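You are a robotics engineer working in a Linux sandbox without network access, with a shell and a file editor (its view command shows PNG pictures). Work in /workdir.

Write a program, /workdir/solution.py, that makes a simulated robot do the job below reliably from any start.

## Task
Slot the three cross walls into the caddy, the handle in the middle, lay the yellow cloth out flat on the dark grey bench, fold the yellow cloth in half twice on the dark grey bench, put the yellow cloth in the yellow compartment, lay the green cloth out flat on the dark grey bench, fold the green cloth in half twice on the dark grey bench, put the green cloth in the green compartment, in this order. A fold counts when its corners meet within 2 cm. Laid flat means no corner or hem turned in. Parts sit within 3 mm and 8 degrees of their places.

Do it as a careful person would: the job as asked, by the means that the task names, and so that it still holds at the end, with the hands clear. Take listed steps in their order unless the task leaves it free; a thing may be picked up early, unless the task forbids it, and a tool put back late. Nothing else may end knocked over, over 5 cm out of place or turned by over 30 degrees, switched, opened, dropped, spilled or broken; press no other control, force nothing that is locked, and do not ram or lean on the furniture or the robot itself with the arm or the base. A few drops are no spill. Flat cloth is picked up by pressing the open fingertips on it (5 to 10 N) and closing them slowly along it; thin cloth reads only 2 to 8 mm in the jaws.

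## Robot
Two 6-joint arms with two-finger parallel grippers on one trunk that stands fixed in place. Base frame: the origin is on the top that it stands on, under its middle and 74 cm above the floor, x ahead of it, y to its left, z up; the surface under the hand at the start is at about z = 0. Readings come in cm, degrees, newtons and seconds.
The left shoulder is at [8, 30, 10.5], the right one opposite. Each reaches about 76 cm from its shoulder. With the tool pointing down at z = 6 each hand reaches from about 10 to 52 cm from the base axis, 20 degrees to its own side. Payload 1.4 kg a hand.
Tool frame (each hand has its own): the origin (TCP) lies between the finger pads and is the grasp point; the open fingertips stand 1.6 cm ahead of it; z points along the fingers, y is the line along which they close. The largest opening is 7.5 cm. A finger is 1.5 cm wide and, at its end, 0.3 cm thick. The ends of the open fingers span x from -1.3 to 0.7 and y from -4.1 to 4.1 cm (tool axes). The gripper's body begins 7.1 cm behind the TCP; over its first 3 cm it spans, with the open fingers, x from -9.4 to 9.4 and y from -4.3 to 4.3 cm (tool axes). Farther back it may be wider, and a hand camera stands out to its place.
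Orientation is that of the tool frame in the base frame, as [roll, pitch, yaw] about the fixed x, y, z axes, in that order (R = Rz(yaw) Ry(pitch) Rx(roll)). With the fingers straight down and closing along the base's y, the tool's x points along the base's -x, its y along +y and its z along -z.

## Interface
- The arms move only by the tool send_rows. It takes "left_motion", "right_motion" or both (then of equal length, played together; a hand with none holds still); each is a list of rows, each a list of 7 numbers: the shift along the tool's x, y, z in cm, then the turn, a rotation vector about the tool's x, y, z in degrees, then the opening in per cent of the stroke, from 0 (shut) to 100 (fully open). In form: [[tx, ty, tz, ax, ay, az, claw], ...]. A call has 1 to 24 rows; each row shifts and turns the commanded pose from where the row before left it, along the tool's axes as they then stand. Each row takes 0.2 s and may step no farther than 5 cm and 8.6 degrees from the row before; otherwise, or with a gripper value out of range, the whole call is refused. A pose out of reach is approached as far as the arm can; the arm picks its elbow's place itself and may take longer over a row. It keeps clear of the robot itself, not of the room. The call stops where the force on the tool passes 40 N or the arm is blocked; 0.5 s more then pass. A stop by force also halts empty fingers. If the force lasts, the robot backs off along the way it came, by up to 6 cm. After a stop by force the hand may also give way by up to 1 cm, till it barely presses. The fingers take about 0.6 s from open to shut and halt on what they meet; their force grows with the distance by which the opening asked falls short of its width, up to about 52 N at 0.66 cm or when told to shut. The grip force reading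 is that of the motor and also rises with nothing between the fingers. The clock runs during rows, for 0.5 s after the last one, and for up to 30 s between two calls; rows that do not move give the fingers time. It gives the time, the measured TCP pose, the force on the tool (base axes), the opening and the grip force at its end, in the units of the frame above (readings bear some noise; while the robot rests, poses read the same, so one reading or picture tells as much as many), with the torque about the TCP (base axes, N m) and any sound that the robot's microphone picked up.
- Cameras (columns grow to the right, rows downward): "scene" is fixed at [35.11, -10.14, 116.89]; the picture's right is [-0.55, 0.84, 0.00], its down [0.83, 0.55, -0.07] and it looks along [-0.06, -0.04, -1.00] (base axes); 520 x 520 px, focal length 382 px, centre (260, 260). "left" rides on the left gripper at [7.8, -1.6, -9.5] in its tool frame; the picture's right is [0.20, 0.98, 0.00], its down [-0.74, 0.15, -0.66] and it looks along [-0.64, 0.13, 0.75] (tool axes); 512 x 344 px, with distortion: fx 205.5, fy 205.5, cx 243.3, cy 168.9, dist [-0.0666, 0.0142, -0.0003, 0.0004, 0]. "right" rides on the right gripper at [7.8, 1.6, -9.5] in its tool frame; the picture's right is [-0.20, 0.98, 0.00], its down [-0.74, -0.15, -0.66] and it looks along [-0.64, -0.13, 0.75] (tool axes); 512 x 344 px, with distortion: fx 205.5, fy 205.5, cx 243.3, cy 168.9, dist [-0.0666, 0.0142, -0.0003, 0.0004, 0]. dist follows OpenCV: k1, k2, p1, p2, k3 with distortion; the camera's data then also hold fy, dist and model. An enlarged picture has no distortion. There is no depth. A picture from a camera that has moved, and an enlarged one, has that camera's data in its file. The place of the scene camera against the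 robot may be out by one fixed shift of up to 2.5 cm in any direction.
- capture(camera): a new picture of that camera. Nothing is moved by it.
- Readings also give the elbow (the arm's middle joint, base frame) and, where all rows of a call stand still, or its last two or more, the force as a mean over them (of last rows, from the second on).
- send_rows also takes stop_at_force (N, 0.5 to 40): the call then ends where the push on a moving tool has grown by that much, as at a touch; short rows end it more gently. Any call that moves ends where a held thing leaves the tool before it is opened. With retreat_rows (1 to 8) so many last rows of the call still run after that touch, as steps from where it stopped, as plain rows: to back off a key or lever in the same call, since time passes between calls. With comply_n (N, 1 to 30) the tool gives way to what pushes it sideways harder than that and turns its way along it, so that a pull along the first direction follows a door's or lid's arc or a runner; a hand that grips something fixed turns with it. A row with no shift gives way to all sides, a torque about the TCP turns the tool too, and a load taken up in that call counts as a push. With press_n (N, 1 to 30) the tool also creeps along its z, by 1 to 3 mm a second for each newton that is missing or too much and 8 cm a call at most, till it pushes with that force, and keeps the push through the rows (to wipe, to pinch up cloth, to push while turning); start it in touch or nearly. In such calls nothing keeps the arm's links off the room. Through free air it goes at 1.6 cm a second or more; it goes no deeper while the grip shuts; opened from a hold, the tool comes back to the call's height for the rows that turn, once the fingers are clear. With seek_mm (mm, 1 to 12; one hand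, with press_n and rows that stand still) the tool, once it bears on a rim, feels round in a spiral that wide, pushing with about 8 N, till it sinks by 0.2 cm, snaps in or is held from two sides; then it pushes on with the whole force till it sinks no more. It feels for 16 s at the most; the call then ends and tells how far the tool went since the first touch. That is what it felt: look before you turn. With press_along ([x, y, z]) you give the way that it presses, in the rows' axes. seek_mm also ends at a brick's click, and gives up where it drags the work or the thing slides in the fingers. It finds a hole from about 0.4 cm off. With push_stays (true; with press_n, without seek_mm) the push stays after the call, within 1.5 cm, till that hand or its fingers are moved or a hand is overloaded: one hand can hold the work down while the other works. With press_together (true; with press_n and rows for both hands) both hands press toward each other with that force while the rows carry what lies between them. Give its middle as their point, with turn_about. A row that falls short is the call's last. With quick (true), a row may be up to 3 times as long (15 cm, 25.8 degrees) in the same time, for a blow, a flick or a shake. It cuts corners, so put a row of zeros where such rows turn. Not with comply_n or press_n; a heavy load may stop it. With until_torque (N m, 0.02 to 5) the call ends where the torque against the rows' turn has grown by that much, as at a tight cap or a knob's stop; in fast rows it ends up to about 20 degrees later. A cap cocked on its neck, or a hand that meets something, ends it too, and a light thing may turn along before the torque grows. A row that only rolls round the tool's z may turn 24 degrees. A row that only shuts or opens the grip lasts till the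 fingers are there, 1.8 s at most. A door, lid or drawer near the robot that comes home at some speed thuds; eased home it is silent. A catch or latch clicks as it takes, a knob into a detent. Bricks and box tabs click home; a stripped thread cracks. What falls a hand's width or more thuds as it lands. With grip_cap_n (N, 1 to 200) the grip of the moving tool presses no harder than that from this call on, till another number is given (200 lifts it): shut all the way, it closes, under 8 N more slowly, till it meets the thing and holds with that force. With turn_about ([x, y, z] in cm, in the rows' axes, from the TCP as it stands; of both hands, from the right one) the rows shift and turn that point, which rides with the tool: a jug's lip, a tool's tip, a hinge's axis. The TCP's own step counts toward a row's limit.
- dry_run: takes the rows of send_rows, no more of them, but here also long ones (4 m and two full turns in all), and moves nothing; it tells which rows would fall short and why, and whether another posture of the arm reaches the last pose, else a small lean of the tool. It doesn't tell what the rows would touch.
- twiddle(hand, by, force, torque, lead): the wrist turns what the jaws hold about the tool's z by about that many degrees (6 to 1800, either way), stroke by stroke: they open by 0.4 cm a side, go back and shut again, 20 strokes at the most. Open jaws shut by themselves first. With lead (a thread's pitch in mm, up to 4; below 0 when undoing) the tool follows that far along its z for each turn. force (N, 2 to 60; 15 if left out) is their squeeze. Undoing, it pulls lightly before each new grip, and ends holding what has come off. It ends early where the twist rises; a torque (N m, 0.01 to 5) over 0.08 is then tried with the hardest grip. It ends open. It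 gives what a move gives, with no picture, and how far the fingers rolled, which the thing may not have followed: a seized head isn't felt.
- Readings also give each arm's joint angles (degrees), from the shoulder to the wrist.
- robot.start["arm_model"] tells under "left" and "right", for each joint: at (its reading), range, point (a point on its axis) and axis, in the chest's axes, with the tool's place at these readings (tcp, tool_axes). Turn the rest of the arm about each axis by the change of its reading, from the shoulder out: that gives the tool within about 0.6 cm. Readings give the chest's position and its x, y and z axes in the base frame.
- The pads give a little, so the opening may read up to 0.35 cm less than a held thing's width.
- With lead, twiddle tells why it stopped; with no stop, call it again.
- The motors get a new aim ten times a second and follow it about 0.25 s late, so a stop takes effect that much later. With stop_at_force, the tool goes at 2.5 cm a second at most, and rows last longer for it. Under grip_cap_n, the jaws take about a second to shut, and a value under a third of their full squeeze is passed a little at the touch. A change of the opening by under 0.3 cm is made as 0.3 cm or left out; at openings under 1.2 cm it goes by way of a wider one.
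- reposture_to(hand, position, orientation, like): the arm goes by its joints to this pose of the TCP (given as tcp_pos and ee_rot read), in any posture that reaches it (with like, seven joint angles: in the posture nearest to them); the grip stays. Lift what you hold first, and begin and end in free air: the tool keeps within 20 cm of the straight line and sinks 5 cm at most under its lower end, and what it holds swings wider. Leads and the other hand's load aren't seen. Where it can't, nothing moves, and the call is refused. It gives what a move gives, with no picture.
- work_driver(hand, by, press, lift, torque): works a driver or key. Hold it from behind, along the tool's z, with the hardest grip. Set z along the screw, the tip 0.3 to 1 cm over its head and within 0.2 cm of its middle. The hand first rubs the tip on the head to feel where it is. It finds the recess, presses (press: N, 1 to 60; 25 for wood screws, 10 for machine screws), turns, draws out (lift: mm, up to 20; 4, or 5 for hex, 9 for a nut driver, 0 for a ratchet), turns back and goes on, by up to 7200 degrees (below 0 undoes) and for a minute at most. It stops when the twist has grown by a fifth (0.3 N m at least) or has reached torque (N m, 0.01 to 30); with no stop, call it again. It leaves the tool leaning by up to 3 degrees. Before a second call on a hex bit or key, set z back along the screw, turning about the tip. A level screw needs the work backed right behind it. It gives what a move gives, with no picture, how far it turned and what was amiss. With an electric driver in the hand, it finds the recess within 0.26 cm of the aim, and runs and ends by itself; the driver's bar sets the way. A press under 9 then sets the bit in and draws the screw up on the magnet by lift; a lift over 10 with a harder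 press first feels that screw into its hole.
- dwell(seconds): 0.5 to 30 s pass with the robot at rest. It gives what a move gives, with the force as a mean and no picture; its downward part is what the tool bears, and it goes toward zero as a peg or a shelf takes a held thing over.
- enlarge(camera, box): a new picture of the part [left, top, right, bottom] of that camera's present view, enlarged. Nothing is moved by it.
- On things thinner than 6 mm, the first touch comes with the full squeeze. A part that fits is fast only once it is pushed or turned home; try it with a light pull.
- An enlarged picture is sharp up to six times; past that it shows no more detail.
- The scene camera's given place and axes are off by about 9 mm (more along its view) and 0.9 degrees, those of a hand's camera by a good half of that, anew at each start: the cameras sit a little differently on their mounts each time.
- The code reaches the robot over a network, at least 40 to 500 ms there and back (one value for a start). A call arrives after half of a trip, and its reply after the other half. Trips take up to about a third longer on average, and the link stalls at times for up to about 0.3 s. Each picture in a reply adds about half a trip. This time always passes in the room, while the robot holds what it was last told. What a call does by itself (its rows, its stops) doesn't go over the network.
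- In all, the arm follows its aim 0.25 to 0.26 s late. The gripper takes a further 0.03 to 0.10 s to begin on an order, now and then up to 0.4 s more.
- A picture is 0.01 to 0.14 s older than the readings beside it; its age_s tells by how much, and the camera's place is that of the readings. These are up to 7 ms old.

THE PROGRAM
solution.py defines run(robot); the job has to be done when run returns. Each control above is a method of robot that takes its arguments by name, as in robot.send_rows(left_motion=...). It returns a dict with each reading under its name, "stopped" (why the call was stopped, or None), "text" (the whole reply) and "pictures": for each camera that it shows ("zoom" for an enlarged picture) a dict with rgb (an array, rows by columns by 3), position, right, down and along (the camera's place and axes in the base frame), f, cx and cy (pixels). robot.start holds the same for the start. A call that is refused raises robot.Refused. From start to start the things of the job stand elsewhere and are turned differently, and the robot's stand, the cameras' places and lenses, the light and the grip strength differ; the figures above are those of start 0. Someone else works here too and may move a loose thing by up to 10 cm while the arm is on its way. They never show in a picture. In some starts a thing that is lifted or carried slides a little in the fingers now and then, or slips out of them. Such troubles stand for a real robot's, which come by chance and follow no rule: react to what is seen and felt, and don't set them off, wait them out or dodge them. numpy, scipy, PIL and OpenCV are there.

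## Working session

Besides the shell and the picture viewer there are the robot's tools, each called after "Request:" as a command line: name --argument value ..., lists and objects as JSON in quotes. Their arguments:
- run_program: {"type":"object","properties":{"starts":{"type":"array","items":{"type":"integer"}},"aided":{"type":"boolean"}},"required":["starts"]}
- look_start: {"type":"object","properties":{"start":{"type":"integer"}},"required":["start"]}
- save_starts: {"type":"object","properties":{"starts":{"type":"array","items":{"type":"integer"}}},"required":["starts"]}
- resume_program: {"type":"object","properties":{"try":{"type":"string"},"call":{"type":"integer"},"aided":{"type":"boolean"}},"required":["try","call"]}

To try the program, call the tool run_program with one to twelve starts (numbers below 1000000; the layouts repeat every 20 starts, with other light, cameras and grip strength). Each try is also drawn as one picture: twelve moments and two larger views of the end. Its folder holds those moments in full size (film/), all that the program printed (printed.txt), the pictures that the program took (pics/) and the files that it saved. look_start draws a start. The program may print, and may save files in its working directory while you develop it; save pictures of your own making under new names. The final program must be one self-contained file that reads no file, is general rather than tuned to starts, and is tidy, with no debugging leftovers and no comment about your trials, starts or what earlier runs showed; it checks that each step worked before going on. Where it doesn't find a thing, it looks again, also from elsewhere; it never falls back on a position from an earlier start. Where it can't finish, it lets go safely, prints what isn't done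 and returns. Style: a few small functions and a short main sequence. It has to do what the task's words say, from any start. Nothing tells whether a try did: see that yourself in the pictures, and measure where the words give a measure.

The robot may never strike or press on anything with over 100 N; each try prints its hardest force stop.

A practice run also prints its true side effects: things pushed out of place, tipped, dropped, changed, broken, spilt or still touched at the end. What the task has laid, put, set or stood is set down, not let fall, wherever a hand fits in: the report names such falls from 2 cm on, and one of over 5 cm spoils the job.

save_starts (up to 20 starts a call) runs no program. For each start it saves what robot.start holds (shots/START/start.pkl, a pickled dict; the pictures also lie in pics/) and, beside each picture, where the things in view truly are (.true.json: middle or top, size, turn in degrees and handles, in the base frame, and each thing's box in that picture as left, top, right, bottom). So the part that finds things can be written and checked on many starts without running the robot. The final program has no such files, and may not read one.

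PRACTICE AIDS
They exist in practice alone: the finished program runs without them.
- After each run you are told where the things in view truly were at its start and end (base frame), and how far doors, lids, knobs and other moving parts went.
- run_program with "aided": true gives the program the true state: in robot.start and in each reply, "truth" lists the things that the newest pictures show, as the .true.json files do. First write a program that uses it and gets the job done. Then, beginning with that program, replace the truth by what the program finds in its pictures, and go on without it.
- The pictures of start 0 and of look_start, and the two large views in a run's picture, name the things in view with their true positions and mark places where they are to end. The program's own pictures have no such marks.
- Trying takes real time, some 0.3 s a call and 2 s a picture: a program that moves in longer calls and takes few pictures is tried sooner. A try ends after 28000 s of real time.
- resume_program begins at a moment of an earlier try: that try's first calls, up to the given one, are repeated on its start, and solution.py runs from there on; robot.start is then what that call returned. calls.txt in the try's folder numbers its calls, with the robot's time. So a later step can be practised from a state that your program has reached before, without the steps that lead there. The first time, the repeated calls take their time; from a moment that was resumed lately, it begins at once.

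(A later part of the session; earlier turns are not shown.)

View /workdir/runs/085_start212/film.png

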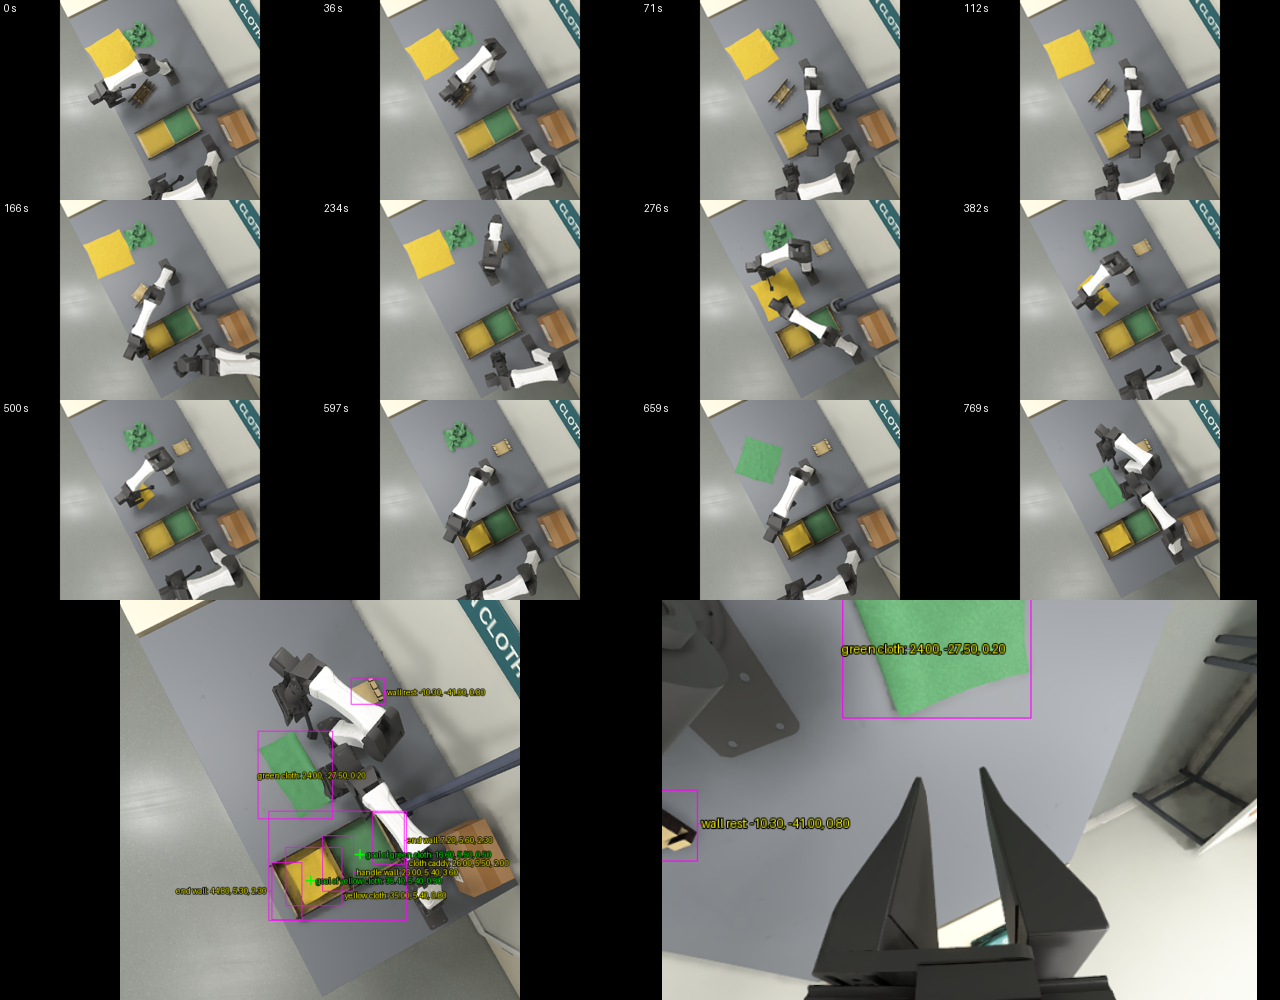

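```bash
cd /workdir && grep -B12 -A8 "TEXT 330" runs/085_start198/log.txt | cut -c1-220; grep -B4 "RETRY fold" runs/085_start19[89]/log.txt | cut -c1-260; grep -h "pinched l" runs/08[345]_start*/log.txt | sed -E 's/.*tip=\[ *([-0-9.]+) +([-0-9.]+).*/\1 \2/' | sort -n | head -8; cat src/g_walls.py
```

```text
   before   w [4.95 4.99] d [28.1 28.1 28.2 28.4 39.5 40.2] P [ 15.5 -14.4   0.1] [15.  13.8  0.1] [-13.4  13.6   0.1] [-12.6 -14.5   0.1]
  touch l t=571.6 c=319 real=834 tip=[ 32.46 -15.63   0.73] d=[ 0.06 -0.07  0.63] dR=[-0.3 -0.1  0. ] F=[ 2.6 -4.3  6.9] w=4.95
  touch r t=571.6 c=319 real=834 tip=[ 32.46 -39.29   0.15] d=[-0.24 -0.07  0.05] dR=[-0.2  0.3  0.1] F=[ 1.6 -1.6  8.2] w=4.99
  level 0.16 push 8.0 l t=573.0 c=320 real=836 tip=[ 32.37 -15.55   0.52] d=[-0.03  0.    0.42] dR=[-0.2  0.  -0. ] F=[ 1.9 -1.5 12.1] w=4.95
  level 0.32 push 8.0 r t=573.0 c=320 real=836 tip=[ 32.4  -39.3    0.08] d=[-0.3  -0.08 -0.02] dR=[-0.3  0.4  0.1] F=[ 0.6 -1.2 14.1] w=4.99
  level -0.10 push 8.0 l t=573.8 c=321 real=837 tip=[ 32.53 -15.43   0.45] d=[0.13 0.13 0.38] dR=[ 0.  -0.8  0.1] F=[-3.   5.2  9.3] w=4.95
  level -0.26 push 8.0 r t=573.8 c=321 real=837 tip=[ 32.41 -39.29   0.07] d=[-0.29 -0.07  0.  ] dR=[-0.2 -0.2 -0. ] F=[-5.2 -0.6 13.2] w=4.99
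  level 0.07 push 8.0 l t=574.6 c=322 real=838 tip=[ 32.34 -15.57   0.52] d=[-0.06 -0.02  0.48] dR=[-0.1 -0.5 -0.1] F=[ 2.2 -2.4 13.8] w=4.95
  level -0.06 push 8.0 r t=574.6 c=322 real=838 tip=[ 32.42 -39.37   0.08] d=[-0.28 -0.15  0.04] dR=[-0.2  0.2 -0.1] F=[ 0.4 -0.9 15.7] w=4.99
  pinched l t=580.2 c=325 real=848 tip=[ 32.36 -15.63   0.53] d=[-0.04 -0.08  0.49] dR=[-0.5 -0.6 -0.1] F=[ 1.1 -3.  13.9] w=0.2
  pinched r t=580.2 c=325 real=848 tip=[ 32.53 -39.28   0.08] d=[-0.17 -0.06  0.04] dR=[ 0.1 -0.1 -0.1] F=[ 0.9 -1.6 14.3] w=0.4
   missed   w [0.2  0.37] d [23.4 24.  28.  28.2 36.4 37.2] P [ 13.5 -14.5   0.1] [13.  13.7  0.1] [-11.   13.5   0.1] [ -9.9 -14.5   0.1]
   TEXT 330 ["left hand out of reach, approached as far as the arm can: row 1 (row 1: the arm can't take that pose from this posture; short by 0.0 cm and 5.0 degrees)"]
RETRY fold Lost('the fingers did not get all the layers')
PAR flat {}
## green_flat call 341 t=598.6
  see green at [ 32.05 -26.85] 0.4 size [28.7  29.12] area 764 bow [-0.43  0.5 ] sides [27.75 27.96 27.61 26.56] fill [0.28 0.29 0.29 0.28] TRUE open 1.0 top 0.9 d [26.9 27.9 28.2 28.2 39.  39.7] corners [ 47.3 -41.2   0
 tug [ 46.35 -40.8    0.  ]
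  see green at [ 33.75 -28.04] 0.4 size [29.31 28.74] area 777 bow [-0.41  0.3 ] sides [27.77 27.46 27.57 27.65] fill [0.3  0.31 0.3  0.27] TRUE open 1.0 top 0.5 d [28.  28.1 28.1 28.2 39.4 40.1] corners [ 49.4 -42.3   0
PAR once {}
## green_once call 355 t=627.8
runs/085_start198/log.txt-  pinched l t=580.2 c=325 real=848 tip=[ 32.36 -15.63   0.53] d=[-0.04 -0.08  0.49] dR=[-0.5 -0.6 -0.1] F=[ 1.1 -3.  13.9] w=0.2
runs/085_start198/log.txt-  pinched r t=580.2 c=325 real=848 tip=[ 32.53 -39.28   0.08] d=[-0.17 -0.06  0.04] dR=[ 0.1 -0.1 -0.1] F=[ 0.9 -1.6 14.3] w=0.4
runs/085_start198/log.txt-   missed   w [0.2  0.37] d [23.4 24.  28.  28.2 36.4 37.2] P [ 13.5 -14.5   0.1] [13.  13.7  0.1] [-11.   13.5   0.1] [ -9.9 -14.5   0.1]
runs/085_start198/log.txt-   TEXT 330 ["left hand out of reach, approached as far as the arm can: row 1 (row 1: the arm can't take that pose from this posture; short by 0.0 cm and 5.0 degrees)"]
runs/085_start198/log.txt:RETRY fold Lost('the fingers did not get all the layers')
--
runs/085_start199/log.txt-  level -0.00 push 8.4 r t=676.5 c=407 real=1030 tip=[ 33.03 -38.93   0.09] d=[ 0.18 -0.02  0.14] dR=[0.3 0.3 0. ] F=[ 3.6 -2.4  9.6] w=5.0
runs/085_start199/log.txt-  pinched l t=688.5 c=410 real=1051 tip=[ 32.24 -14.45   0.37] d=[0.16 0.29 0.39] dR=[ 0.1 -0.5  0. ] F=[ 1.3 -2.3  8.5] w=0.2
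runs/085_start199/log.txt-  pinched r t=688.5 c=410 real=1051 tip=[ 32.71 -38.79   0.09] d=[-0.14  0.11  0.14] dR=[0.7 0.1 0.4] F=[ 1.3 -2.3 10.3] w=0.37
runs/085_start199/log.txt-   missed   w [0.2 0.2] d [23.7 24.2 28.1 28.1 36.5 37.3] P [ 12.2 -14.7   0.1] [12.1 13.4  0.1] [-12.1  13.6   0.1] [-11.5 -14.4   0.1]
runs/085_start199/log.txt:RETRY fold Lost('the fingers did not get all the layers')
30.69 -14.99
31.4 -14.94
31.46 -14.38
31.6 -14.75
31.87 -15.31
31.93 -14.81
31.95 -15.23
31.99 -14.04


# ---------------------------------------------------------------- the walls

HOVER, WALL_OPENING, WALL_WIDTHS = 4.6, 2.6, (.25, .7)
BACK = -15.  # the hand keeps in front of this x, clear of the room's wall


def holds_wall(arm):
    return arm.opening == 0 and WALL_WIDTHS[0] < arm.width < WALL_WIDTHS[1]


def plan_grasp(cell, wall, goal):
    """The cost, the hand's pose on the wall and the turns of wall and goal, for the best grasp that suits both; or None."""
    arm, found = cell.right, []
    spots = [(0, 0, 3.7), (2, 0, 3.7)] if wall.high[:, 2].max() > 4 else [(0, 0, 1.8)]
    for spot, lean, *flips in itertools.product(spots, range(0, 46, 3), (0, 180), (0, 180)):
        grasp = np.array(spot), tool(0, lean)
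        ends = [(body.origin, body.axes @ turn(flip * UP)) for body, flip in zip((wall, goal), flips)]
        poses = [carried(grasp, ORIGIN, end) for end in ends]
        margin = min(arm.margin(*raised(pose, height)) for pose in poses for height in (0, HOVER + 1))
        lenses = [arm.eye.carried(ORIGIN, pose).origin for pose in poses]
        room = min(min(dist(lens, arm.base) - 9.8, cell.caddy.gap(lens) - 3) for lens in lenses)
        if margin > 4 and room > 0:
            found.append((lean + 30 * spot[0] + 10 * max(2 - room, 0) + max(18 - margin, 0), grasp, *flips))
    return min(found, key=lambda plan: plan[0], default=None)


def grip(arm, holder, pose, look_at, opening, widths):
    """Close the fingers at `pose` on a part of `holder`, corrected by what `look_at` makes of the hand's picture."""
    arm.move(*arm.route(*raised(pose, HOVER), 12, opening))
    pose = carried(pose, holder.pose, look_at(look(arm)).pose)
    arm.move(*arm.route(*raised(pose, 2.5), 0)[-2:], step=2)
    arm.move(pose, step=1.3)
    settle(arm, tries=1)
    log(arm, 'before grip')  # dev
    arm.move((None, None, 0), (None, None, 0), grip=1.5)
    log(arm, 'gripped')  # dev
    if not widths[0] < arm.width < widths[1]:
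        arm.move((None, None, opening), ())
        raise Lost('the fingers missed')
    return pose


def watch_slot(cell, goal):
    """Bring the left camera to where it sees the slot from the side, and find the caddy in its picture."""
    arm, corners = cell.left, np.r_[goal.corners(), goal.corners() + 7 * UP]
    arm.move(*arm.route(*viewpoint(arm, corners, lambda way: 2 * min(abs(way @ goal.axes[:, 1]), .7), clear=13), 13, 0))
    cell.watched = cell.caddy
    for points, off in ((None, .6), (np.r_[corners + 5 * X, corners - 5 * X], .15)):
        view = look(arm, points)
        cell.watched, share = fit(view, cell.watched, freedoms(view.origin, off * np.eye(3), 2 * off * np.eye(3)), cell.screens())
        note(f'   watch share {share:.2f} {cell.watched.origin - cell.caddy.origin} {turn_of(cell.watched.axes @ cell.caddy.axes.T)}')  # dev
        keep(view, [cell.watched], cell.screens())  # dev
    if share < SEEN:
        raise Lost('the caddy is not where it was')
    if max(map(dist, cell.watched.corners(), cell.caddy.corners())) > .7:
        cell.caddy = upright(cell.watched)


def tilted(wall, pivot, angle):
    return wall.carried((pivot, np.eye(3)), (pivot, turn(angle * wall.axes[:, 1])))


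def sight_wall(cell, wall, caddy, doubt=1., guesses=None):
    """The wall, which is in or over the caddy, where the left camera shows it along its length and in height."""
    corners = np.r_[wall.corners() + max(doubt, 1) * UP, wall.corners() * [1, 1, 0]]
    view = look(cell.left, np.r_[corners + 4 * X, corners - 4 * X])
    others = [wall.carried(caddy.pose, cell.watched.pose), *cell.screens()]
    fits = [fit(view, cell.watched, on_bench(cell.watched, off, off), others) for off in (.04, .4)]
    cell.watched = fits[fits[1][1] > 1.15 * fits[0][1]][0]
    keep(view, [cell.watched], others)  # dev
    view, pivot, (along, across, up) = view.carried(cell.watched.pose, caddy.pose), cell.right.pose[0], wall.axes.T
    ways = freedoms(pivot, [.6 * doubt * along, .03 * across, .4 * doubt * up], [2.5 * doubt * across, .2 * up])
    found, share = wall, 0.
    for i, guess in enumerate(guesses or [tilted(wall, pivot, angle * doubt) for angle in (0, -3, 3, -7, 7, -11, 11)]):
        if guesses or i < 3 or share < 1.5 * SEEN:
            found, share = max((found, share), fit(view, guess, ways, [caddy, *cell.screens()]), key=lambda each: each[1])
    note(f'   shares {fits[0][1]:.2f} {fits[1][1]:.2f} {share:.2f} moved {(found.origin - wall.origin) @ wall.axes} {turn_of(wall.axes.T @ found.axes)}')  # dev
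    keep(view, [found], [caddy] + cell.screens())  # dev
    if share < SEEN:
        raise Lost('the wall is not to be seen')
    return found


def in_plane(wall, goal):
    """The wall, put in the plane of its slot."""
    tip, axes = carried(wall.pose, goal.pose, ORIGIN)
    return wall.placed(*carried((tip * [1, 0, 1], turn(turn_of(axes) * Y)), ORIGIN, goal.pose))


def offset_of(wall, goal):
    """How far the wall's worse end is from its goal along its length, across it and in height."""
    return np.abs([(wall.point(end, 0, 0) - goal.point(end, 0, 0)) @ goal.axes for end in (-10, 10)]).max(0)


def level_wall(cell, wall, gripped):
    """Press a wall that has tilted in the fingers on a free part of the bench, till it sits level again."""
    def room(stand):
        return min(body.gap(stand.point(x, 0, 2)) for body in (cell.caddy, cell.rest) for x in range(-18, 13, 3))

    arm, level = cell.right, wall.placed(gripped.axes @ (wall.origin @ wall.axes), gripped.axes)
    stands = [level.placed(at(arm.base + 32 * heading(angle)), turn(angle * UP)) for angle in range(30, -31, -5)]
    pose = carried(ORIGIN, level.pose, max(stands, key=lambda stand: min(room(stand), 6)).pose)
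    note('  levelling', pose[0])  # dev
    arm.move(*arm.route(*raised(pose, 7), pose[0][2] + 11), step=2.5, spin=5)
    arm.move(pose, step=.7)
    bear([arm], PRESS)
    log(arm, 'levelled')  # dev
    bear([arm], 0)
    return level


def align_wall(cell, wall, goal):
    """Bring the held wall right over its slot; gives the wall in the hand's axes and the caddy as the hand sees it."""
    arm = cell.right
    for attempt in range(5):
        caddy, pose = cell.locate(look(arm), cell.caddy, [wall.carried(ORIGIN, arm.pose)]), arm.pose
        if attempt == 1:
            wall = sight_wall(cell, wall.carried(ORIGIN, pose), caddy).carried(pose, ORIGIN)
        held, over = wall.carried(ORIGIN, pose), goal.placed(*raised(goal.carried(cell.caddy.pose, caddy.pose).pose, HOVER))
        note(f'  align off {offset_of(held, over)} true {true_wall(cell, goal)}')  # dev
        if attempt and (offset_of(held, over) < (.25, .2, .6)).all():
            break
        arm.move(carried(pose, held.pose, over.pose), step=1.5, spin=3)
        settle(arm, within=.1, tries=2)
    return wall, caddy


def enter_slot(cell, wall, seat, caddy, drift, twist):
    """Lower the held wall, swaying it across the slot's mouth; tells whether both its ends went in."""
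    arm, across = cell.right, seat.axes[:, 1]
    tip, axes = carried(ORIGIN, wall.pose, seat.pose)
    arm.move((tip + 2 * UP - drift * across, axes), step=.5)
    log(arm, 'mouth')  # dev
    sways = (1.9, 1, 1), (1.8, -1, -1), (1.7, 1, -1), (1.6, -1, 1), (1.3, 0, 0), (.9, 0, 0)
    arm.move(*[(tip + height * UP + (.45 * sway - drift) * across, turn(twist * swing * UP) @ axes)
               for height, sway, swing in sways], step=.4)
    log(arm, 'half down')  # dev
    if arm.pose[0][2] > tip[2] + 2.1:
        return False
    seen = sight_wall(cell, in_plane(wall.carried(ORIGIN, arm.pose), seat), caddy)
    note(f'  half off {offset_of(seen, seat)} {(seen.origin - seat.origin) @ seat.axes} true {true_wall(cell, seat)}')  # dev
    return offset_of(seen, seat)[2] < 2.1


def sink_wall(cell, wall, goal, seat):
    """Let the wall sink in its slots; while one end stays up, shift it toward the other. Tells whether it is home."""
    arm = cell.right
    for _ in range(4):
        arm.move((None, None, WALL_OPENING), (), raised(carried(ORIGIN, wall.pose, seat.pose), .4), grip=1)
        caddy = cell.locate(look(arm), cell.caddy, [seat])
        seat = goal.carried(cell.caddy.pose, caddy.pose)
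        perched = [tilted(seat.placed(seat.point(-.3 * end, 0, 0), seat.axes), seat.point(9 * end, 0, 0), 3.1 * end) for end in (-1, 1)]
        seen = sight_wall(cell, seat, caddy, .45, [seat, *perched, seat.placed(*raised(seat.pose, 1))])
        back, front = (seen.point(end, 0, 0)[2] - seat.origin[2] for end in (-9, 9))
        note(f'  sunk {back:.2f} {front:.2f} {(seen.origin - seat.origin) @ seat.axes} true {true_wall(cell, seat)}')  # dev
        if max(back, front) < .5:
            return True
        arm.move(raised(carried(ORIGIN, wall.pose, seat.pose), .4))
        arm.move((None, None, 0), (), grip=1.5)
        arm.move((arm.aim[0] + .8 * np.sign(back - front) * seat.axes[:, 0],), (), step=.2)
    return False


def seat_wall(cell, gripped, index, flip):
    """Bring a wall (given in the hand's axes, as it was gripped) home in its slot."""
    watch_slot(cell, cell.slot(index))
    arm, goal, wall, drift = cell.right, cell.slot(index, flip), gripped, 0.
    tip, axes = carried(ORIGIN, wall.pose, goal.pose)
    arm.move(*arm.route(tip + (HOVER + 3) * UP, axes, tip[2] + 10), step=2.5, spin=5)
    if not holds_wall(arm):
        arm.move((tip + HOVER * UP, None, WALL_OPENING))
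        if sink_wall(cell, wall, goal, goal.carried(cell.caddy.pose, cell.locate(look(arm), cell.caddy, [goal]).pose)):
            return
        arm.move((tip + (HOVER + 1) * UP,), step=1)
    for attempt in range(9):
        arm.move((), (), (), ())
        held = wall.carried(ORIGIN, arm.pose)
        wall = sight_wall(cell, held, cell.locate(look(arm), cell.caddy, [held]), 2.5).carried(arm.pose, ORIGIN)
        if np.linalg.norm(turn_of(gripped.axes.T @ wall.axes)) > 6.5:
            wall = level_wall(cell, wall, gripped)
            tip, axes = carried(ORIGIN, wall.pose, goal.pose)
            arm.move(*arm.route(tip + (HOVER + 3) * UP, axes, tip[2] + 10), step=2.5, spin=5)
            continue
        wall, caddy = align_wall(cell, wall, goal)
        seat = goal.carried(cell.caddy.pose, caddy.pose)
        if enter_slot(cell, wall, seat, caddy, drift, min(2 * attempt, 2.5)) and sink_wall(cell, wall, goal, seat):
            return
        held = wall.carried(ORIGIN, arm.pose)
        seat = goal.carried(cell.caddy.pose, cell.locate(look(arm), cell.caddy, [held]).pose)
        drift = np.clip(drift + .6 * (held.origin - seat.origin) @ seat.axes[:, 1], -.6, .6)
        note(f'  stuck drift {drift:.2f} true {true_wall(cell, goal)}')  # dev
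        tip, axes = carried(ORIGIN, wall.pose, seat.pose)
        arm.move((tip + 2 * UP, axes), (tip + (HOVER + 1) * UP,), step=1)
    raise Trouble('a wall does not go down in its slot')


def choose_wall(cell, index):
    """The place in the rest of a wall for this slot, and the plan for it; an awkward rest is set straight first."""
    for attempt in range(2):
        plans = {place: plan for place in cell.waiting if bool(place) == bool(index)
                 if (plan := plan_grasp(cell, PLACES[place].placed(cell.rest.point(0, place, .5), cell.rest.axes), cell.slot(index)))}
        if plans:
            return min(plans.items(), key=lambda item: item[1][0])
        if attempt or not index:
            raise Trouble('no grasp suits both the rest and the slot')
        place = at([30, cell.caddy.origin[1] - 25])
        move_rest(cell, place, [angle for angle in range(0, 360, 20)
                                if plan_grasp(cell, END_WALL.placed(place + .5 * UP, turn(angle * UP)), cell.slot(index))])


def take_wall(cell, index):
    """Lift a wall for this slot out of the rest; gives it in the hand's axes, and the turn that it is to have in the slot."""
    arm = cell.right
    place, (_, grasp, turned, flip) = choose_wall(cell, index)
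    note(f'== slot {index} place {place} grasp {grasp[0]} lean {np.degrees(np.arcsin(grasp[1][0, 2])):.0f}')  # dev
    start = cell.rest.point(0, place, .5), cell.rest.axes @ turn(turned * UP)
    pose = grip(arm, cell.rest, carried(grasp, ORIGIN, start), lambda view: cell.locate(view, cell.rest, [cell.caddy]),
                WALL_OPENING, WALL_WIDTHS)
    arm.move(raised(pose, HOVER), step=1.5)
    cell.waiting.remove(place)
    cell.rest = rest_with(cell.waiting).placed(*cell.rest.pose)
    return PLACES[place].carried(grasp, ORIGIN), flip


def slot_wall(cell, index):
    """Take a wall from the rest and put it in this slot."""
    wall, flip = cell.persist(take_wall, index)
    cell.persist(seat_wall, wall, index, flip)
    cell.right.move(raised(cell.right.aim, 6), step=2)
    cell.slotted.append(index)
    note(f'  released {true_wall(cell, cell.slot(index))}')  # dev


def move_rest(cell, place, angles=range(0, 360, 15)):
    """Carry the rest, by one of its rails, to this place and one of these angles."""
    arm, rest, found = cell.right, cell.rest, []
    for rail, yaw, lean, goal in itertools.product((-4.8, 4.8), (-90, 90), (0, 10, 20), [turn(a * UP) for a in angles]):
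        grasp = np.array([rail, 0, .75]), tool(yaw, lean)
        poses = [carried(grasp, ORIGIN, end) for end in (rest.pose, (place, goal))]
        margin = min(arm.margin(*pose) for pose in poses)
        room = min(min(dist(pose[0], arm.base) - 6, dist(arm.eye.carried(ORIGIN, pose).origin, arm.base)) for pose in poses)
        rolls = [arm.attitude(*pose)[2] for pose in poses]
        back = min(tip[0] - abs(axes[0]) @ [9.4, 4.3, 0] for tip, axes in poses)
        found.append((min(margin, 6) + min(room, 14) + 3 * min(back - BACK, 0) - lean / 10 - np.ptp(rolls) / 90, len(found), *poses))
    _, _, start, end = max(found)
    note(f'== move rest {start[0]} {arm.attitude(*start)} -> {end[0]} {arm.attitude(*end)}')  # dev
    pose = grip(arm, rest, start, lambda view: cell.locate(view, rest, [cell.caddy]), 3.6, (1.2, 2))
    try:
        arm.move(*arm.route(*raised(end, 1), 2.6), step=2, spin=4)
        arm.move(raised(end, -.1), step=.8)
    finally:
        cell.rest = upright(rest.carried(start, arm.pose))
        arm.move((at(arm.aim[0], end[0][2] - .1),), (None, None, 3.6), (None, None, 3.6), (at(arm.aim[0], 6.7),), step=2, grip=1)
        cell.rest = upright(cell.locate(look(arm), cell.rest, [cell.caddy]))
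    if dist(cell.rest.origin, place) > 2.5 or min(abs(wrap(bearing(cell.rest.axes[:, 0]) - angle)) for angle in angles) > 15:
        raise Lost('the wall rest did not get to its place')


def park_rest(cell):
    """Clear the bench for folding: the empty rest goes behind the right arm."""
    cell.persist(move_rest, at(cell.right.base - [16, 10.7, 0]))


def return_rest(cell):
    cell.persist(move_rest, at(cell.home.origin), [bearing(cell.home.axes[:, 0])])
```

```bash
cd /workdir && cat src/c_view.py src/d_fit.py src/e_calibrate.py
```

```text
# ---------------------------------------------------------------- cameras


class View(Placed):
    """A picture and its camera."""

    def __init__(self, picture):
        self.rgb = np.ascontiguousarray(picture['rgb'], np.uint8)
        self.origin = np.array(picture['position'], float)
        self.axes = Rotation.from_matrix(np.column_stack([picture[k] for k in ('right', 'down', 'along')])).as_matrix()
        self.focal = np.array([picture['f'], picture.get('fy', picture['f'])], float)
        self.centre = np.array([picture['cx'], picture['cy']], float) - .5
        self.lens = np.array(picture.get('dist', np.zeros(5)), float)
        self.size = np.array(self.rgb.shape[1::-1])

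    def bend(self, q):
        """Lens distortion of normalised picture points."""
        k1, k2, p1, p2, k3 = self.lens
        x, y = q[..., 0], q[..., 1]
        r = np.minimum(x * x + y * y, 4)
        return np.stack([x * k + 2 * p1 * x * y + p2 * (r + 2 * x * x), y * k + p1 * (r + 2 * y * y) + 2 * p2 * x * y], -1)

    def pixels(self, points):
        local = (np.asarray(points) - self.origin) @ self.axes
        return self.centre + self.focal * self.bend(local[..., :2] / np.maximum(local[..., 2:], 1e-3))

    def rays(self, pixels):
        goal = q = (np.asarray(pixels) - self.centre) / self.focal
        for _ in range(12):
            q = q + goal - self.bend(q)
        return np.concatenate([q, np.ones_like(q[..., :1])], -1) @ self.axes.T

    def ground(self, pixels, z=0.):
        rays = self.rays(pixels)
        return self.origin + rays * (z - self.origin[2]) / rays[..., 2:]

    def holds(self, pixels, border=1):
        return ((pixels >= border) & (pixels <= self.size - 1 - border)).all(-1)

    def sample(self, points, image=None):
        """The colours (or the values of `image`) seen at a two-dimensional array of points."""
        pixels = np.clip(self.pixels(points), -9, 9999).astype(np.float32)
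        return cv2.remap(self.rgb if image is None else image, pixels[..., 0], pixels[..., 1], cv2.INTER_LINEAR)


def true_eye(arm):
    """The hand's camera as it truly sits on the tool."""
    return arm.eye.carried(ORIGIN, (arm.error[9:12], turn(arm.error[12:])))


def reading_of(arm, view):
    """What the arm read when its camera took this picture."""
    return carried(ORIGIN, arm.eye.pose, view.pose)


def mounted(arm, view):
    """A hand camera's picture, with the camera where it truly was."""
    return view.placed(*true_eye(arm).carried(ORIGIN, arm.true(reading_of(arm, view))).pose)


def capture(robot, camera):
    return View(robot.capture(camera=camera)['pictures'][camera])


def enlarge(robot, camera, view, points):
    """A new picture of the part of `view` that holds the points."""
    pixels = view.pixels(points).reshape(-1, 2)
    half = np.clip((np.ptp(pixels, axis=0) / view.size).max() / 2, 1 / 12, 1 / 2) * view.size
    middle = np.clip((pixels.min(0) + pixels.max(0)) / 2, half, view.size - half)
    box = [int(round(v)) for v in (*(middle - half), *(middle + half))]
    return View(robot.enlarge(camera=camera, box=box)['pictures']['zoom'])


def look(arm, points=None):
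    """A new picture from the hand, enlarged round the points."""
    if points is None:
        return mounted(arm, capture(arm.robot, arm.name))
    eye = true_eye(arm).carried(ORIGIN, arm.pose)
    return enlarge(arm.robot, arm.name, eye, points).carried(arm.eye.carried(ORIGIN, arm.reading).pose, eye.pose)


def viewpoint(arm, points, merit, leans=(10, 25, 40), clear=0.):
    """A pose on the arm's own side from which its camera shows the points, along a line of sight of high `merit`."""
    middle, found = points.mean(0), []
    for radius, angle, height in itertools.product(range(20, 51, 5), range(-110, 111, 10), (11, 18)):
        tip = at(arm.base + radius * heading(angle), height)
        if tip[1] * arm.side < 11 or dist(tip, (0, 0)) < 22 or min(dist(tip, p) for p in points) < clear:
            continue
        for lean, skew in itertools.product(leans, (-50, -25, 0, 25, 50)):
            pose = tip, tool(bearing(middle - tip) + skew, lean)
            view = arm.eye.carried(ORIGIN, pose)
            pixels, way = view.pixels(points), middle - view.origin
            shown = view.holds(pixels, 10) & (pixels[:, 1] < np.clip(abs(pixels[:, 0] - view.centre[0]) + 90, 125, 230))
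            if dist(view.origin, arm.base) > 13:
                found.append((shown.mean() + merit(unit(way)) - np.linalg.norm(way) / 100, len(found), pose))
    return next(pose for _, _, pose in sorted(found, reverse=True) if arm.margin(*pose) > 6)


# ---------------------------------------------------------------- finding the plywood parts

BENCH, WOOD, LIT_WOOD, CUT, YELLOW, GREEN, HIDDEN = range(7)
COLOURS = np.array([[120, 117, 125], [140, 110, 55], [220, 180, 105], [62, 44, 38], [220, 178, 50], [85, 145, 85], [0, 0, 0.]])
CONTRAST = np.array([[.25, .25, .25], [1, -1, 0], [.5, .5, -1]]).T
PITCH = 18.8
SEEN = .17  # the share of its edges that a picture must show of a thing


class Body(Placed):
    """A thing made of boxes (x, y and z range, and what its x, y and z faces show)."""

    def __init__(self, boxes):
        self.boxes, (self.origin, self.axes) = boxes, ORIGIN
        spans = np.sort(np.array([box[:3] for box in boxes], float))
        self.low, self.high, self.faces = spans[..., 0], spans[..., 1], np.array([box[3] for box in boxes])

    def point(self, *local):
        return self.origin + self.axes @ np.array(local, float)

    def corners(self):
        return np.array([self.point(*p) for p in itertools.product(*zip(self.low.min(0), self.high.max(0)))])

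    def gap(self, point):
        local = (point - self.origin) @ self.axes
        return np.linalg.norm(local - np.clip(local, self.low, self.high), axis=1).min()

    def cast(self, origin, rays):
        """How far each ray goes to this body, and what it meets there."""
        start, rays = (origin - self.origin) @ self.axes, (rays @ self.axes)[:, None] + 1e-9
        a, b = (self.low - start) / rays, (self.high - start) / rays
        near = np.minimum(a, b)
        depth = np.where((near.max(-1) < np.maximum(a, b).min(-1)) & (near.max(-1) > 0), near.max(-1), np.inf)
        box, each = depth.argmin(1), np.arange(len(depth))
        return depth[each, box], self.faces[box, near[each, box].argmax(-1)]

    def edges(self, step):
        """Points along all box edges, and the edges' directions."""
        points, ways = [], []
        for low, high in zip(self.low, self.high):
            for k in range(3):
                count = int(round((high[k] - low[k]) / step))
                spans = [(low[i], high[i]) if high[i] - low[i] > .05 else (high[i],) for i in range(3)]
                spans[k] = low[k] + (np.arange(count) + .5) / max(count, 1) * (high[k] - low[k])
                grid = np.stack(np.meshgrid(*spans), -1).reshape(-1, 3)
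                points.append(grid)
                ways.append(np.tile(np.eye(3)[k], (len(grid), 1)))
        return self.origin + np.concatenate(points) @ self.axes.T, np.concatenate(ways) @ self.axes.T


UPRIGHT = (CUT, WOOD, CUT)
CADDY = Body([((-20.2, 20.2), (-9.2, 9.2), (0, .5), (CUT, WOOD, LIT_WOOD)),
              ((.35, 18.5), (-9.1, 9.1), (.5, .52), (YELLOW,) * 3), ((-18.5, -.35), (-9.1, 9.1), (.5, .52), (GREEN,) * 3)]
             + [(x, (side * 9.2, side * 9.7), z, UPRIGHT) for side in (-1, 1)
                for x, z in [((-20.2, 20.2), (0, 1.5))] + [((end * a, end * b), (1.5, 4)) for end in (-1, 1)
                                                           for a, b in ((.3, PITCH - .3), (PITCH + .3, 20.2))]])
END_WALL = Body([((-9.1, 9.1), (-.25, .25), (0, 1), UPRIGHT), ((-10.1, 10.1), (-.25, .25), (1, 3.5), UPRIGHT)])
HANDLE_WALL = Body(END_WALL.boxes + [((-3.45, 3.45), (-.25, .25), (5.3, 6.2), (HIDDEN, WOOD, CUT)),
                                     ((-4.2, 4.2), (-.25, .25), (3.5, 4.4), (HIDDEN, WOOD, CUT))]
                   + [((side * 2.6, side * 3.7), (-.25, .25), (4.4, 5.3), (HIDDEN, WOOD, HIDDEN)) for side in (-1, 1)])
REST = Body([((-5.6, 5.6), (-4.3, 4.3), (0, .5), (CUT, CUT, WOOD))]
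            + [((side * 4, side * 5.6), (-4.3, 4.3), (.5, 1.5), (WOOD, WOOD, WOOD)) for side in (-1, 1)])
EMPTY_REST = Body([((-5.6, 5.6), (-4.3, 4.3), (0, .5), (CUT, CUT, LIT_WOOD))]
                  + [((side * 4, side * 5.6), (end * a, end * b), (.5, 1.5), (WOOD, CUT, LIT_WOOD))
                     for side in (-1, 1) for end in (-1, 1) for a, b in ((.3, 2.9), (3.5, 4.3))])
PLACES = {-3.2: END_WALL, 0: HANDLE_WALL, 3.2: END_WALL}


def rest_with(places):
    """The rest with walls standing at these places across it."""
    walls = [(x, np.add(y, place), np.add(z, .5), faces) for place in places for x, y, z, faces in PLACES[place].boxes]
    return Body(REST.boxes + walls) if walls else EMPTY_REST


def hand_of(arm):
    """The gripper, as something that hides what is behind it."""
    half = arm.width / 2
    return Body([((back, .9), (side * (half - .1), side * (half + thick)), z, (HIDDEN,) * 3) for side in (-1, 1)
                 for back, thick, z in ((-1.5, .9, (-2, .2)), (-2.2, 1.5, (-4.5, -2)), (-4, 2.6, (-9, -4.5)))]
                + [((-4.5, 1.5), (-5.5, 5.5), (-20, -8.5), (HIDDEN,) * 3)]).placed(*arm.pose)


def outline(view, body, others, step):
    """The edge points of `body` that show: points, pixels, normals in the picture and the change of colour there."""
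    points, ways = body.edges(step)
    pixels = view.pixels(points)
    along = view.pixels(points + .05 * ways) - pixels
    normals = along[:, ::-1] * [1, -1] / (np.linalg.norm(along, axis=1, keepdims=True) + 1e-9)
    depth = (points - view.origin) @ view.axes[:, 2]
    keep = view.holds(pixels, 3) & (depth > 2)
    points, pixels, normals, depth = points[keep], pixels[keep], normals[keep], depth[keep]
    seen, near = [], []
    for side in (-.3, .3):
        rays = view.rays(pixels + side * normals)
        ranges, faces = np.array([b.cast(view.origin, rays) for b in (body, *others)]).transpose(1, 0, 2)
        near.append(ranges.min(0))
        seen.append(np.where(np.isinf(near[-1]), BENCH, faces[ranges.argmin(0), np.arange(len(rays))]).astype(int))
    keep = (seen[0] != seen[1]) & (np.maximum(*seen) < HIDDEN) & (abs(np.minimum(*near) - depth) < .25)
    before, after = COLOURS[seen[0][keep]], COLOURS[seen[1][keep]]
    change = (after - before) @ CONTRAST / (before + after).mean(1, keepdims=True) * 2
    return points[keep], pixels[keep], normals[keep], change


def edge_strength(view, pixels, normals, change, offsets, blur):
    """How well the picture shows each expected edge at each offset along its normal."""
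    image = view.rgb.astype(np.float32)
    spots = (pixels[:, None] + offsets[:, None] * normals[:, None]).astype(np.float32)
    profiles = cv2.remap(cv2.GaussianBlur(image, (0, 0), .5), spots[..., 0], spots[..., 1], cv2.INTER_CUBIC,
                         borderMode=cv2.BORDER_REPLICATE)
    spacing = offsets[1] - offsets[0]
    light = ndimage.gaussian_filter1d(profiles.mean(-1), 6 * blur / spacing, axis=1) + 10
    slope = ndimage.gaussian_filter1d(profiles, blur / spacing, axis=1, order=1) @ CONTRAST / (light[..., None] * spacing)
    size = np.linalg.norm(change, axis=1)
    match = np.einsum('nlk,nk->nl', slope, change / size[:, None])
    match -= .5 * np.sqrt(np.maximum((slope ** 2).sum(-1) - match ** 2, 0))
    return np.tanh(np.maximum(match, 0) * 2.5 * (blur + 1) / size[:, None])


def freedoms(pivot, shifts=(), turns=()):
    """Ways in which a body may be off, one usual error each: rows of (turn in radians, shift of the base's origin)."""
    return np.array([np.r_[0, 0, 0, shift] for shift in shifts]
                    + [np.r_[np.radians(t), np.cross(pivot, np.radians(t))] for t in turns])


def fit(view, body, ways, others=(), step=.6):
    """Move `body` in the given ways till its edges lie on those in the picture; gives it and the share found."""
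    rng, amounts, spread = np.random.default_rng(0), np.zeros(len(ways)), np.eye(len(ways))
    for blur in (5, 2.5, 1.2, .8, .8):
        points, pixels, normals, change = outline(view, body, others, step * (2 if blur > 2 else 1))
        if len(points) < 12:
            return body, 0.
        motion = np.cross(ways[:, None, :3], points) + ways[:, None, 3:]
        slopes = ((view.pixels(points + .01 * motion) - pixels) * normals).sum(-1) / .01
        offsets = np.arange(-24, 24.1) * blur / 2
        strength, each = edge_strength(view, pixels, normals, change, offsets, blur), np.arange(len(points))
        move = np.zeros(len(ways))
        if blur > 1:
            wide = ndimage.gaussian_filter1d(strength, 1.5, axis=1)
            wide[:, [0, -1]] = 0
            spread = np.linalg.inv(np.eye(len(ways)) / 2 + slopes @ slopes.T / len(points) / (6 * blur) ** 2)
            for _ in range(10):
                tries = rng.multivariate_normal(move, spread, 500)
                score = wide[each, np.clip(np.rint(tries @ slopes * 2 / blur) + 24, 0, 48).astype(int)].mean(1)
                elite = tries[np.argsort(-score + .003 * ((tries + amounts) ** 2).sum(1))[:40]]
                move, spread = elite.mean(0), .8 * np.cov(elite.T) + .2 * spread
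        for width in (2 * blur, 1.3 * blur, blur):
            pull = strength ** 3 * np.exp(-.5 * ((offsets - (move @ slopes)[:, None]) / (2 * width)) ** 2)
            peak = np.clip(pull.argmax(1), 3, 45)[:, None] + np.arange(-3, 4)
            mass = strength[each[:, None], peak] ** 4 + 1e-12
            found = (mass * offsets[peak]).sum(1) / mass.sum(1)
            weight = np.minimum(strength[each, peak[:, 3]] * 2, 1) ** 2 / (1 + ((found - move @ slopes) / width) ** 2) ** 2
            information = (slopes * weight) @ slopes.T / (2 * blur ** 2)
            move = np.linalg.solve(information + np.eye(len(ways)), (slopes * weight) @ found / (2 * blur ** 2) - amounts)
        amounts += move
        twist = move @ ways
        rotation, middle = Rotation.from_rotvec(twist[:3]).as_matrix(), points.mean(0)
        body = body.placed(middle + np.cross(twist[:3], middle) + twist[3:] + rotation @ (body.origin - middle),
                           rotation @ body.axes)
    return body, float(weight.mean())


def on_bench(body, shift, turn_by, rise=0., tilt=0.):
    """The ways in which a thing that stands on the bench may seem to be off."""
    return freedoms(body.origin, np.diag([shift, shift, rise]), np.diag([tilt, tilt, turn_by]))


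def upright(body):
    return body.placed(at(body.origin), turn(bearing(body.axes[:, 0]) * UP))


def tints(view):
    """How yellow, how green and how brown each pixel is, from 0 to 1."""
    r, g, b = cv2.GaussianBlur(view.rgb.astype(np.float32), (0, 0), .7).transpose(2, 0, 1)
    warm, green = (np.minimum(r, g) - b) / (np.maximum(r, g) + 20), (g - np.maximum(r, b)) / (g + 20)
    return {'yellow': np.clip((warm - .2) / .12, 0, 1) * (r > .92 * g) * (g > .68 * r),
            'green': np.clip((green - .06) / .08, 0, 1),
            'brown': np.clip(((r - b) / (r + 20) - .1) / .1, 0, 1) * (r > g)}


def ground_grid(low, high, cell, z=0.):
    x, y = np.meshgrid(np.arange(low[0], high[0], cell), np.arange(low[1], high[1], cell), indexing='ij')
    return np.stack([x, y, np.full_like(x, z)], -1)


def within(local, half_x, half_y, middle_x=0.):
    return 1. * (abs(local[..., 0] - middle_x) < half_x) * (abs(local[..., 1]) < half_y)


def best_match(grid, maps, pattern, reach, angles):
    """The place, turn and score at which `pattern` (a weight for each map, from a thing's own x and y) fits best."""
    cell = grid[1, 0, 0] - grid[0, 0, 0]
    reach = round(reach / cell) * cell
    around, found = ground_grid((-reach, -reach), (reach + cell / 2,) * 2, cell), []
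    for angle in angles:
        weights = pattern(around @ turn(angle * UP))
        score = sum(cv2.filter2D(np.float32(m), -1, np.float32(w), borderType=cv2.BORDER_CONSTANT) for m, w in zip(maps, weights))
        spot = np.unravel_index(score.argmax(), score.shape)
        found.append((score[spot] / np.maximum(weights, 0).sum(), angle, spot))
    score, angle, spot = max(found)
    return at(grid[spot]), angle, score


def spot_caddy(view):
    """The caddy's rough place, from its two coloured floors."""
    def pattern(local):
        ring = within(local, 25, 14.5) - within(local, 21.5, 11)
        return [within(local, 9, 9, side * PITCH / 2) - ring for side in (1, -1)]

    grid, tint = ground_grid((-15, -45), (65, 45), 1, .5), tints(view)
    place, angle, score = best_match(grid, [view.sample(grid, tint[c]) for c in ('yellow', 'green')], pattern, 29, range(0, 360, 6))
    return CADDY.placed(place, turn(angle * UP)) if score > .4 else None


def spot_rest(view, caddy, walls, around):
    """The rest, in which walls stand at these places, turned by under a quarter from `around`; or None."""
    def pattern(local):
        def footprint(extra):
            return np.max([within(local, 5.6 + extra, 4.3 + extra)]
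                          + [within(local - y * Y, 10.1 + extra, .7 + extra) for y in walls], 0)
        return [footprint(0) - .7 * (footprint(4) - footprint(1.5))]

    grid, tint = ground_grid((-15, -60), (60, 15), .5, 1.5), tints(view)
    cloth = ndimage.binary_dilation(ndimage.binary_opening(view.sample(grid, tint['yellow']) > .5, np.ones((19, 19))), iterations=12)
    brown = view.sample(grid, tint['brown']) * ~cloth * (1 - within((grid - caddy.origin) @ caddy.axes, 21, 10.5))
    for _ in range(4):
        place, angle, _ = best_match(grid, [brown], pattern, 17, around + np.arange(-90, 90, 5))
        rest = rest_with(walls).placed(place, turn(angle * UP))
        rest, share = fit(view, rest, on_bench(rest, 1, 5), [caddy])
        if share > (SEEN if walls else 2 * SEEN):
            return rest
        brown *= np.linalg.norm(grid - place, axis=-1) > 9
    return None


# ---------------------------------------------------------------- measuring the robot's own errors

FINGER_ENDS = np.array([[.5, -3.95, 0], [.5, 3.95, 0]])
USUAL_ERROR = np.array([.3, .25, .3, 2.2, 2, 2.5, .8, .8, .25, .5, .35, .5, .35, .35, .35])


def finger_apex(image, guess):
    """The pixel of the dark fingertip that stands up near `guess` in a grey picture, or None."""
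    scale, reach = 4, 30
    patch = cv2.warpAffine(image, np.c_[scale * np.eye(2), scale * (reach - guess)], (2 * scale * reach,) * 2, flags=cv2.INTER_CUBIC)
    patch = cv2.GaussianBlur(patch, (0, 0), 2)
    dark, light = np.percentile(patch[-60:], 12), np.percentile(patch[:120], 30)
    for _ in range(2):
        labels, count = ndimage.label(patch < (dark + light) / 2)
        rows, columns = np.nonzero(labels == 1 + np.argmax(np.bincount(labels[-1], minlength=count + 2)[1:]))
        if len(rows) < 500 or rows.min() < 20 or light < 1.2 * dark:
            return None
        top, middle = rows.min(), int(columns[rows < rows.min() + 5].mean())
        light = np.median(patch[top - 16:top - 8, max(middle - 10, 0):middle + 10])
    apex = np.array([columns[rows < top + 5].mean(), top]) / scale + guess - reach
    return apex if dist(apex, guess) < 24 else None


def fingertips(arm, views):
    """The pixels of the open fingertips; blending the pictures evens out what lies behind them."""
    greys = np.float32([view.rgb.max(-1) for view in (arm.eye, *views)])
    found = [[apex for image in (greys.max(0), greys.mean(0), greys[0]) if (apex := finger_apex(image, guess)) is not None]
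             for guess in arm.eye.pixels(FINGER_ENDS)]
    if not all(found):
        raise Lost(f'the {arm.name} camera does not show the fingertips')
    return np.array([np.median(apexes, axis=0) for apexes in found])


class Sighting:
    """Where one hand picture shows the caddy."""

    def __init__(self, arm, view, caddy):
        self.arm, self.view, view = arm, view, mounted(arm, view)
        body, self.share = fit(view, caddy, freedoms(view.origin, 1.8 * np.eye(3), 3 * np.eye(3)), [hand_of(arm)])
        self.seen = carried(body.pose, view.pose, ORIGIN)

    def misfit(self, caddy):
        """How far the picture is from what the arm's errors and the caddy's place predict, in usual errors."""
        pose = self.arm.true(reading_of(self.arm, self.view))
        tip, axes = carried(pose, carried(self.seen, ORIGIN, mounted(self.arm, self.view).pose), caddy.pose)
        return np.r_[(tip - pose[0]) / .15, turn_of(axes @ pose[1].T) / .3] * (self.share > .25)


def solve_errors(arms, sightings, caddy):
    """Set the arms' errors to those that explain the sightings best; gives the caddy and each sighting's misfit."""
    tips = {arm: fingertips(arm, [s.view for s in sightings if s.arm is arm]) for arm in arms}

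    def apply(x):
        for arm, error in zip(arms, x[3:].reshape(len(arms), -1)):
            arm.error = error * USUAL_ERROR
        return caddy.placed(caddy.origin + at(x), turn(x[2] * UP) @ caddy.axes)

    def misfits(x):
        body = apply(x)
        off = np.concatenate([s.misfit(body) for s in sightings]
                             + [np.ravel(true_eye(arm).pixels(FINGER_ENDS) - tips[arm]) / .4 for arm in arms])
        return np.r_[off / (1 + (off / 2) ** 2) ** .25, x[:3] / 5, x[3:]]

    caddy = apply(optimize.least_squares(misfits, np.zeros(3 + 15 * len(arms)), ftol=1e-4).x)
    return caddy, [abs(s.misfit(caddy)).max() if s.share > .25 else np.inf for s in sightings]
```

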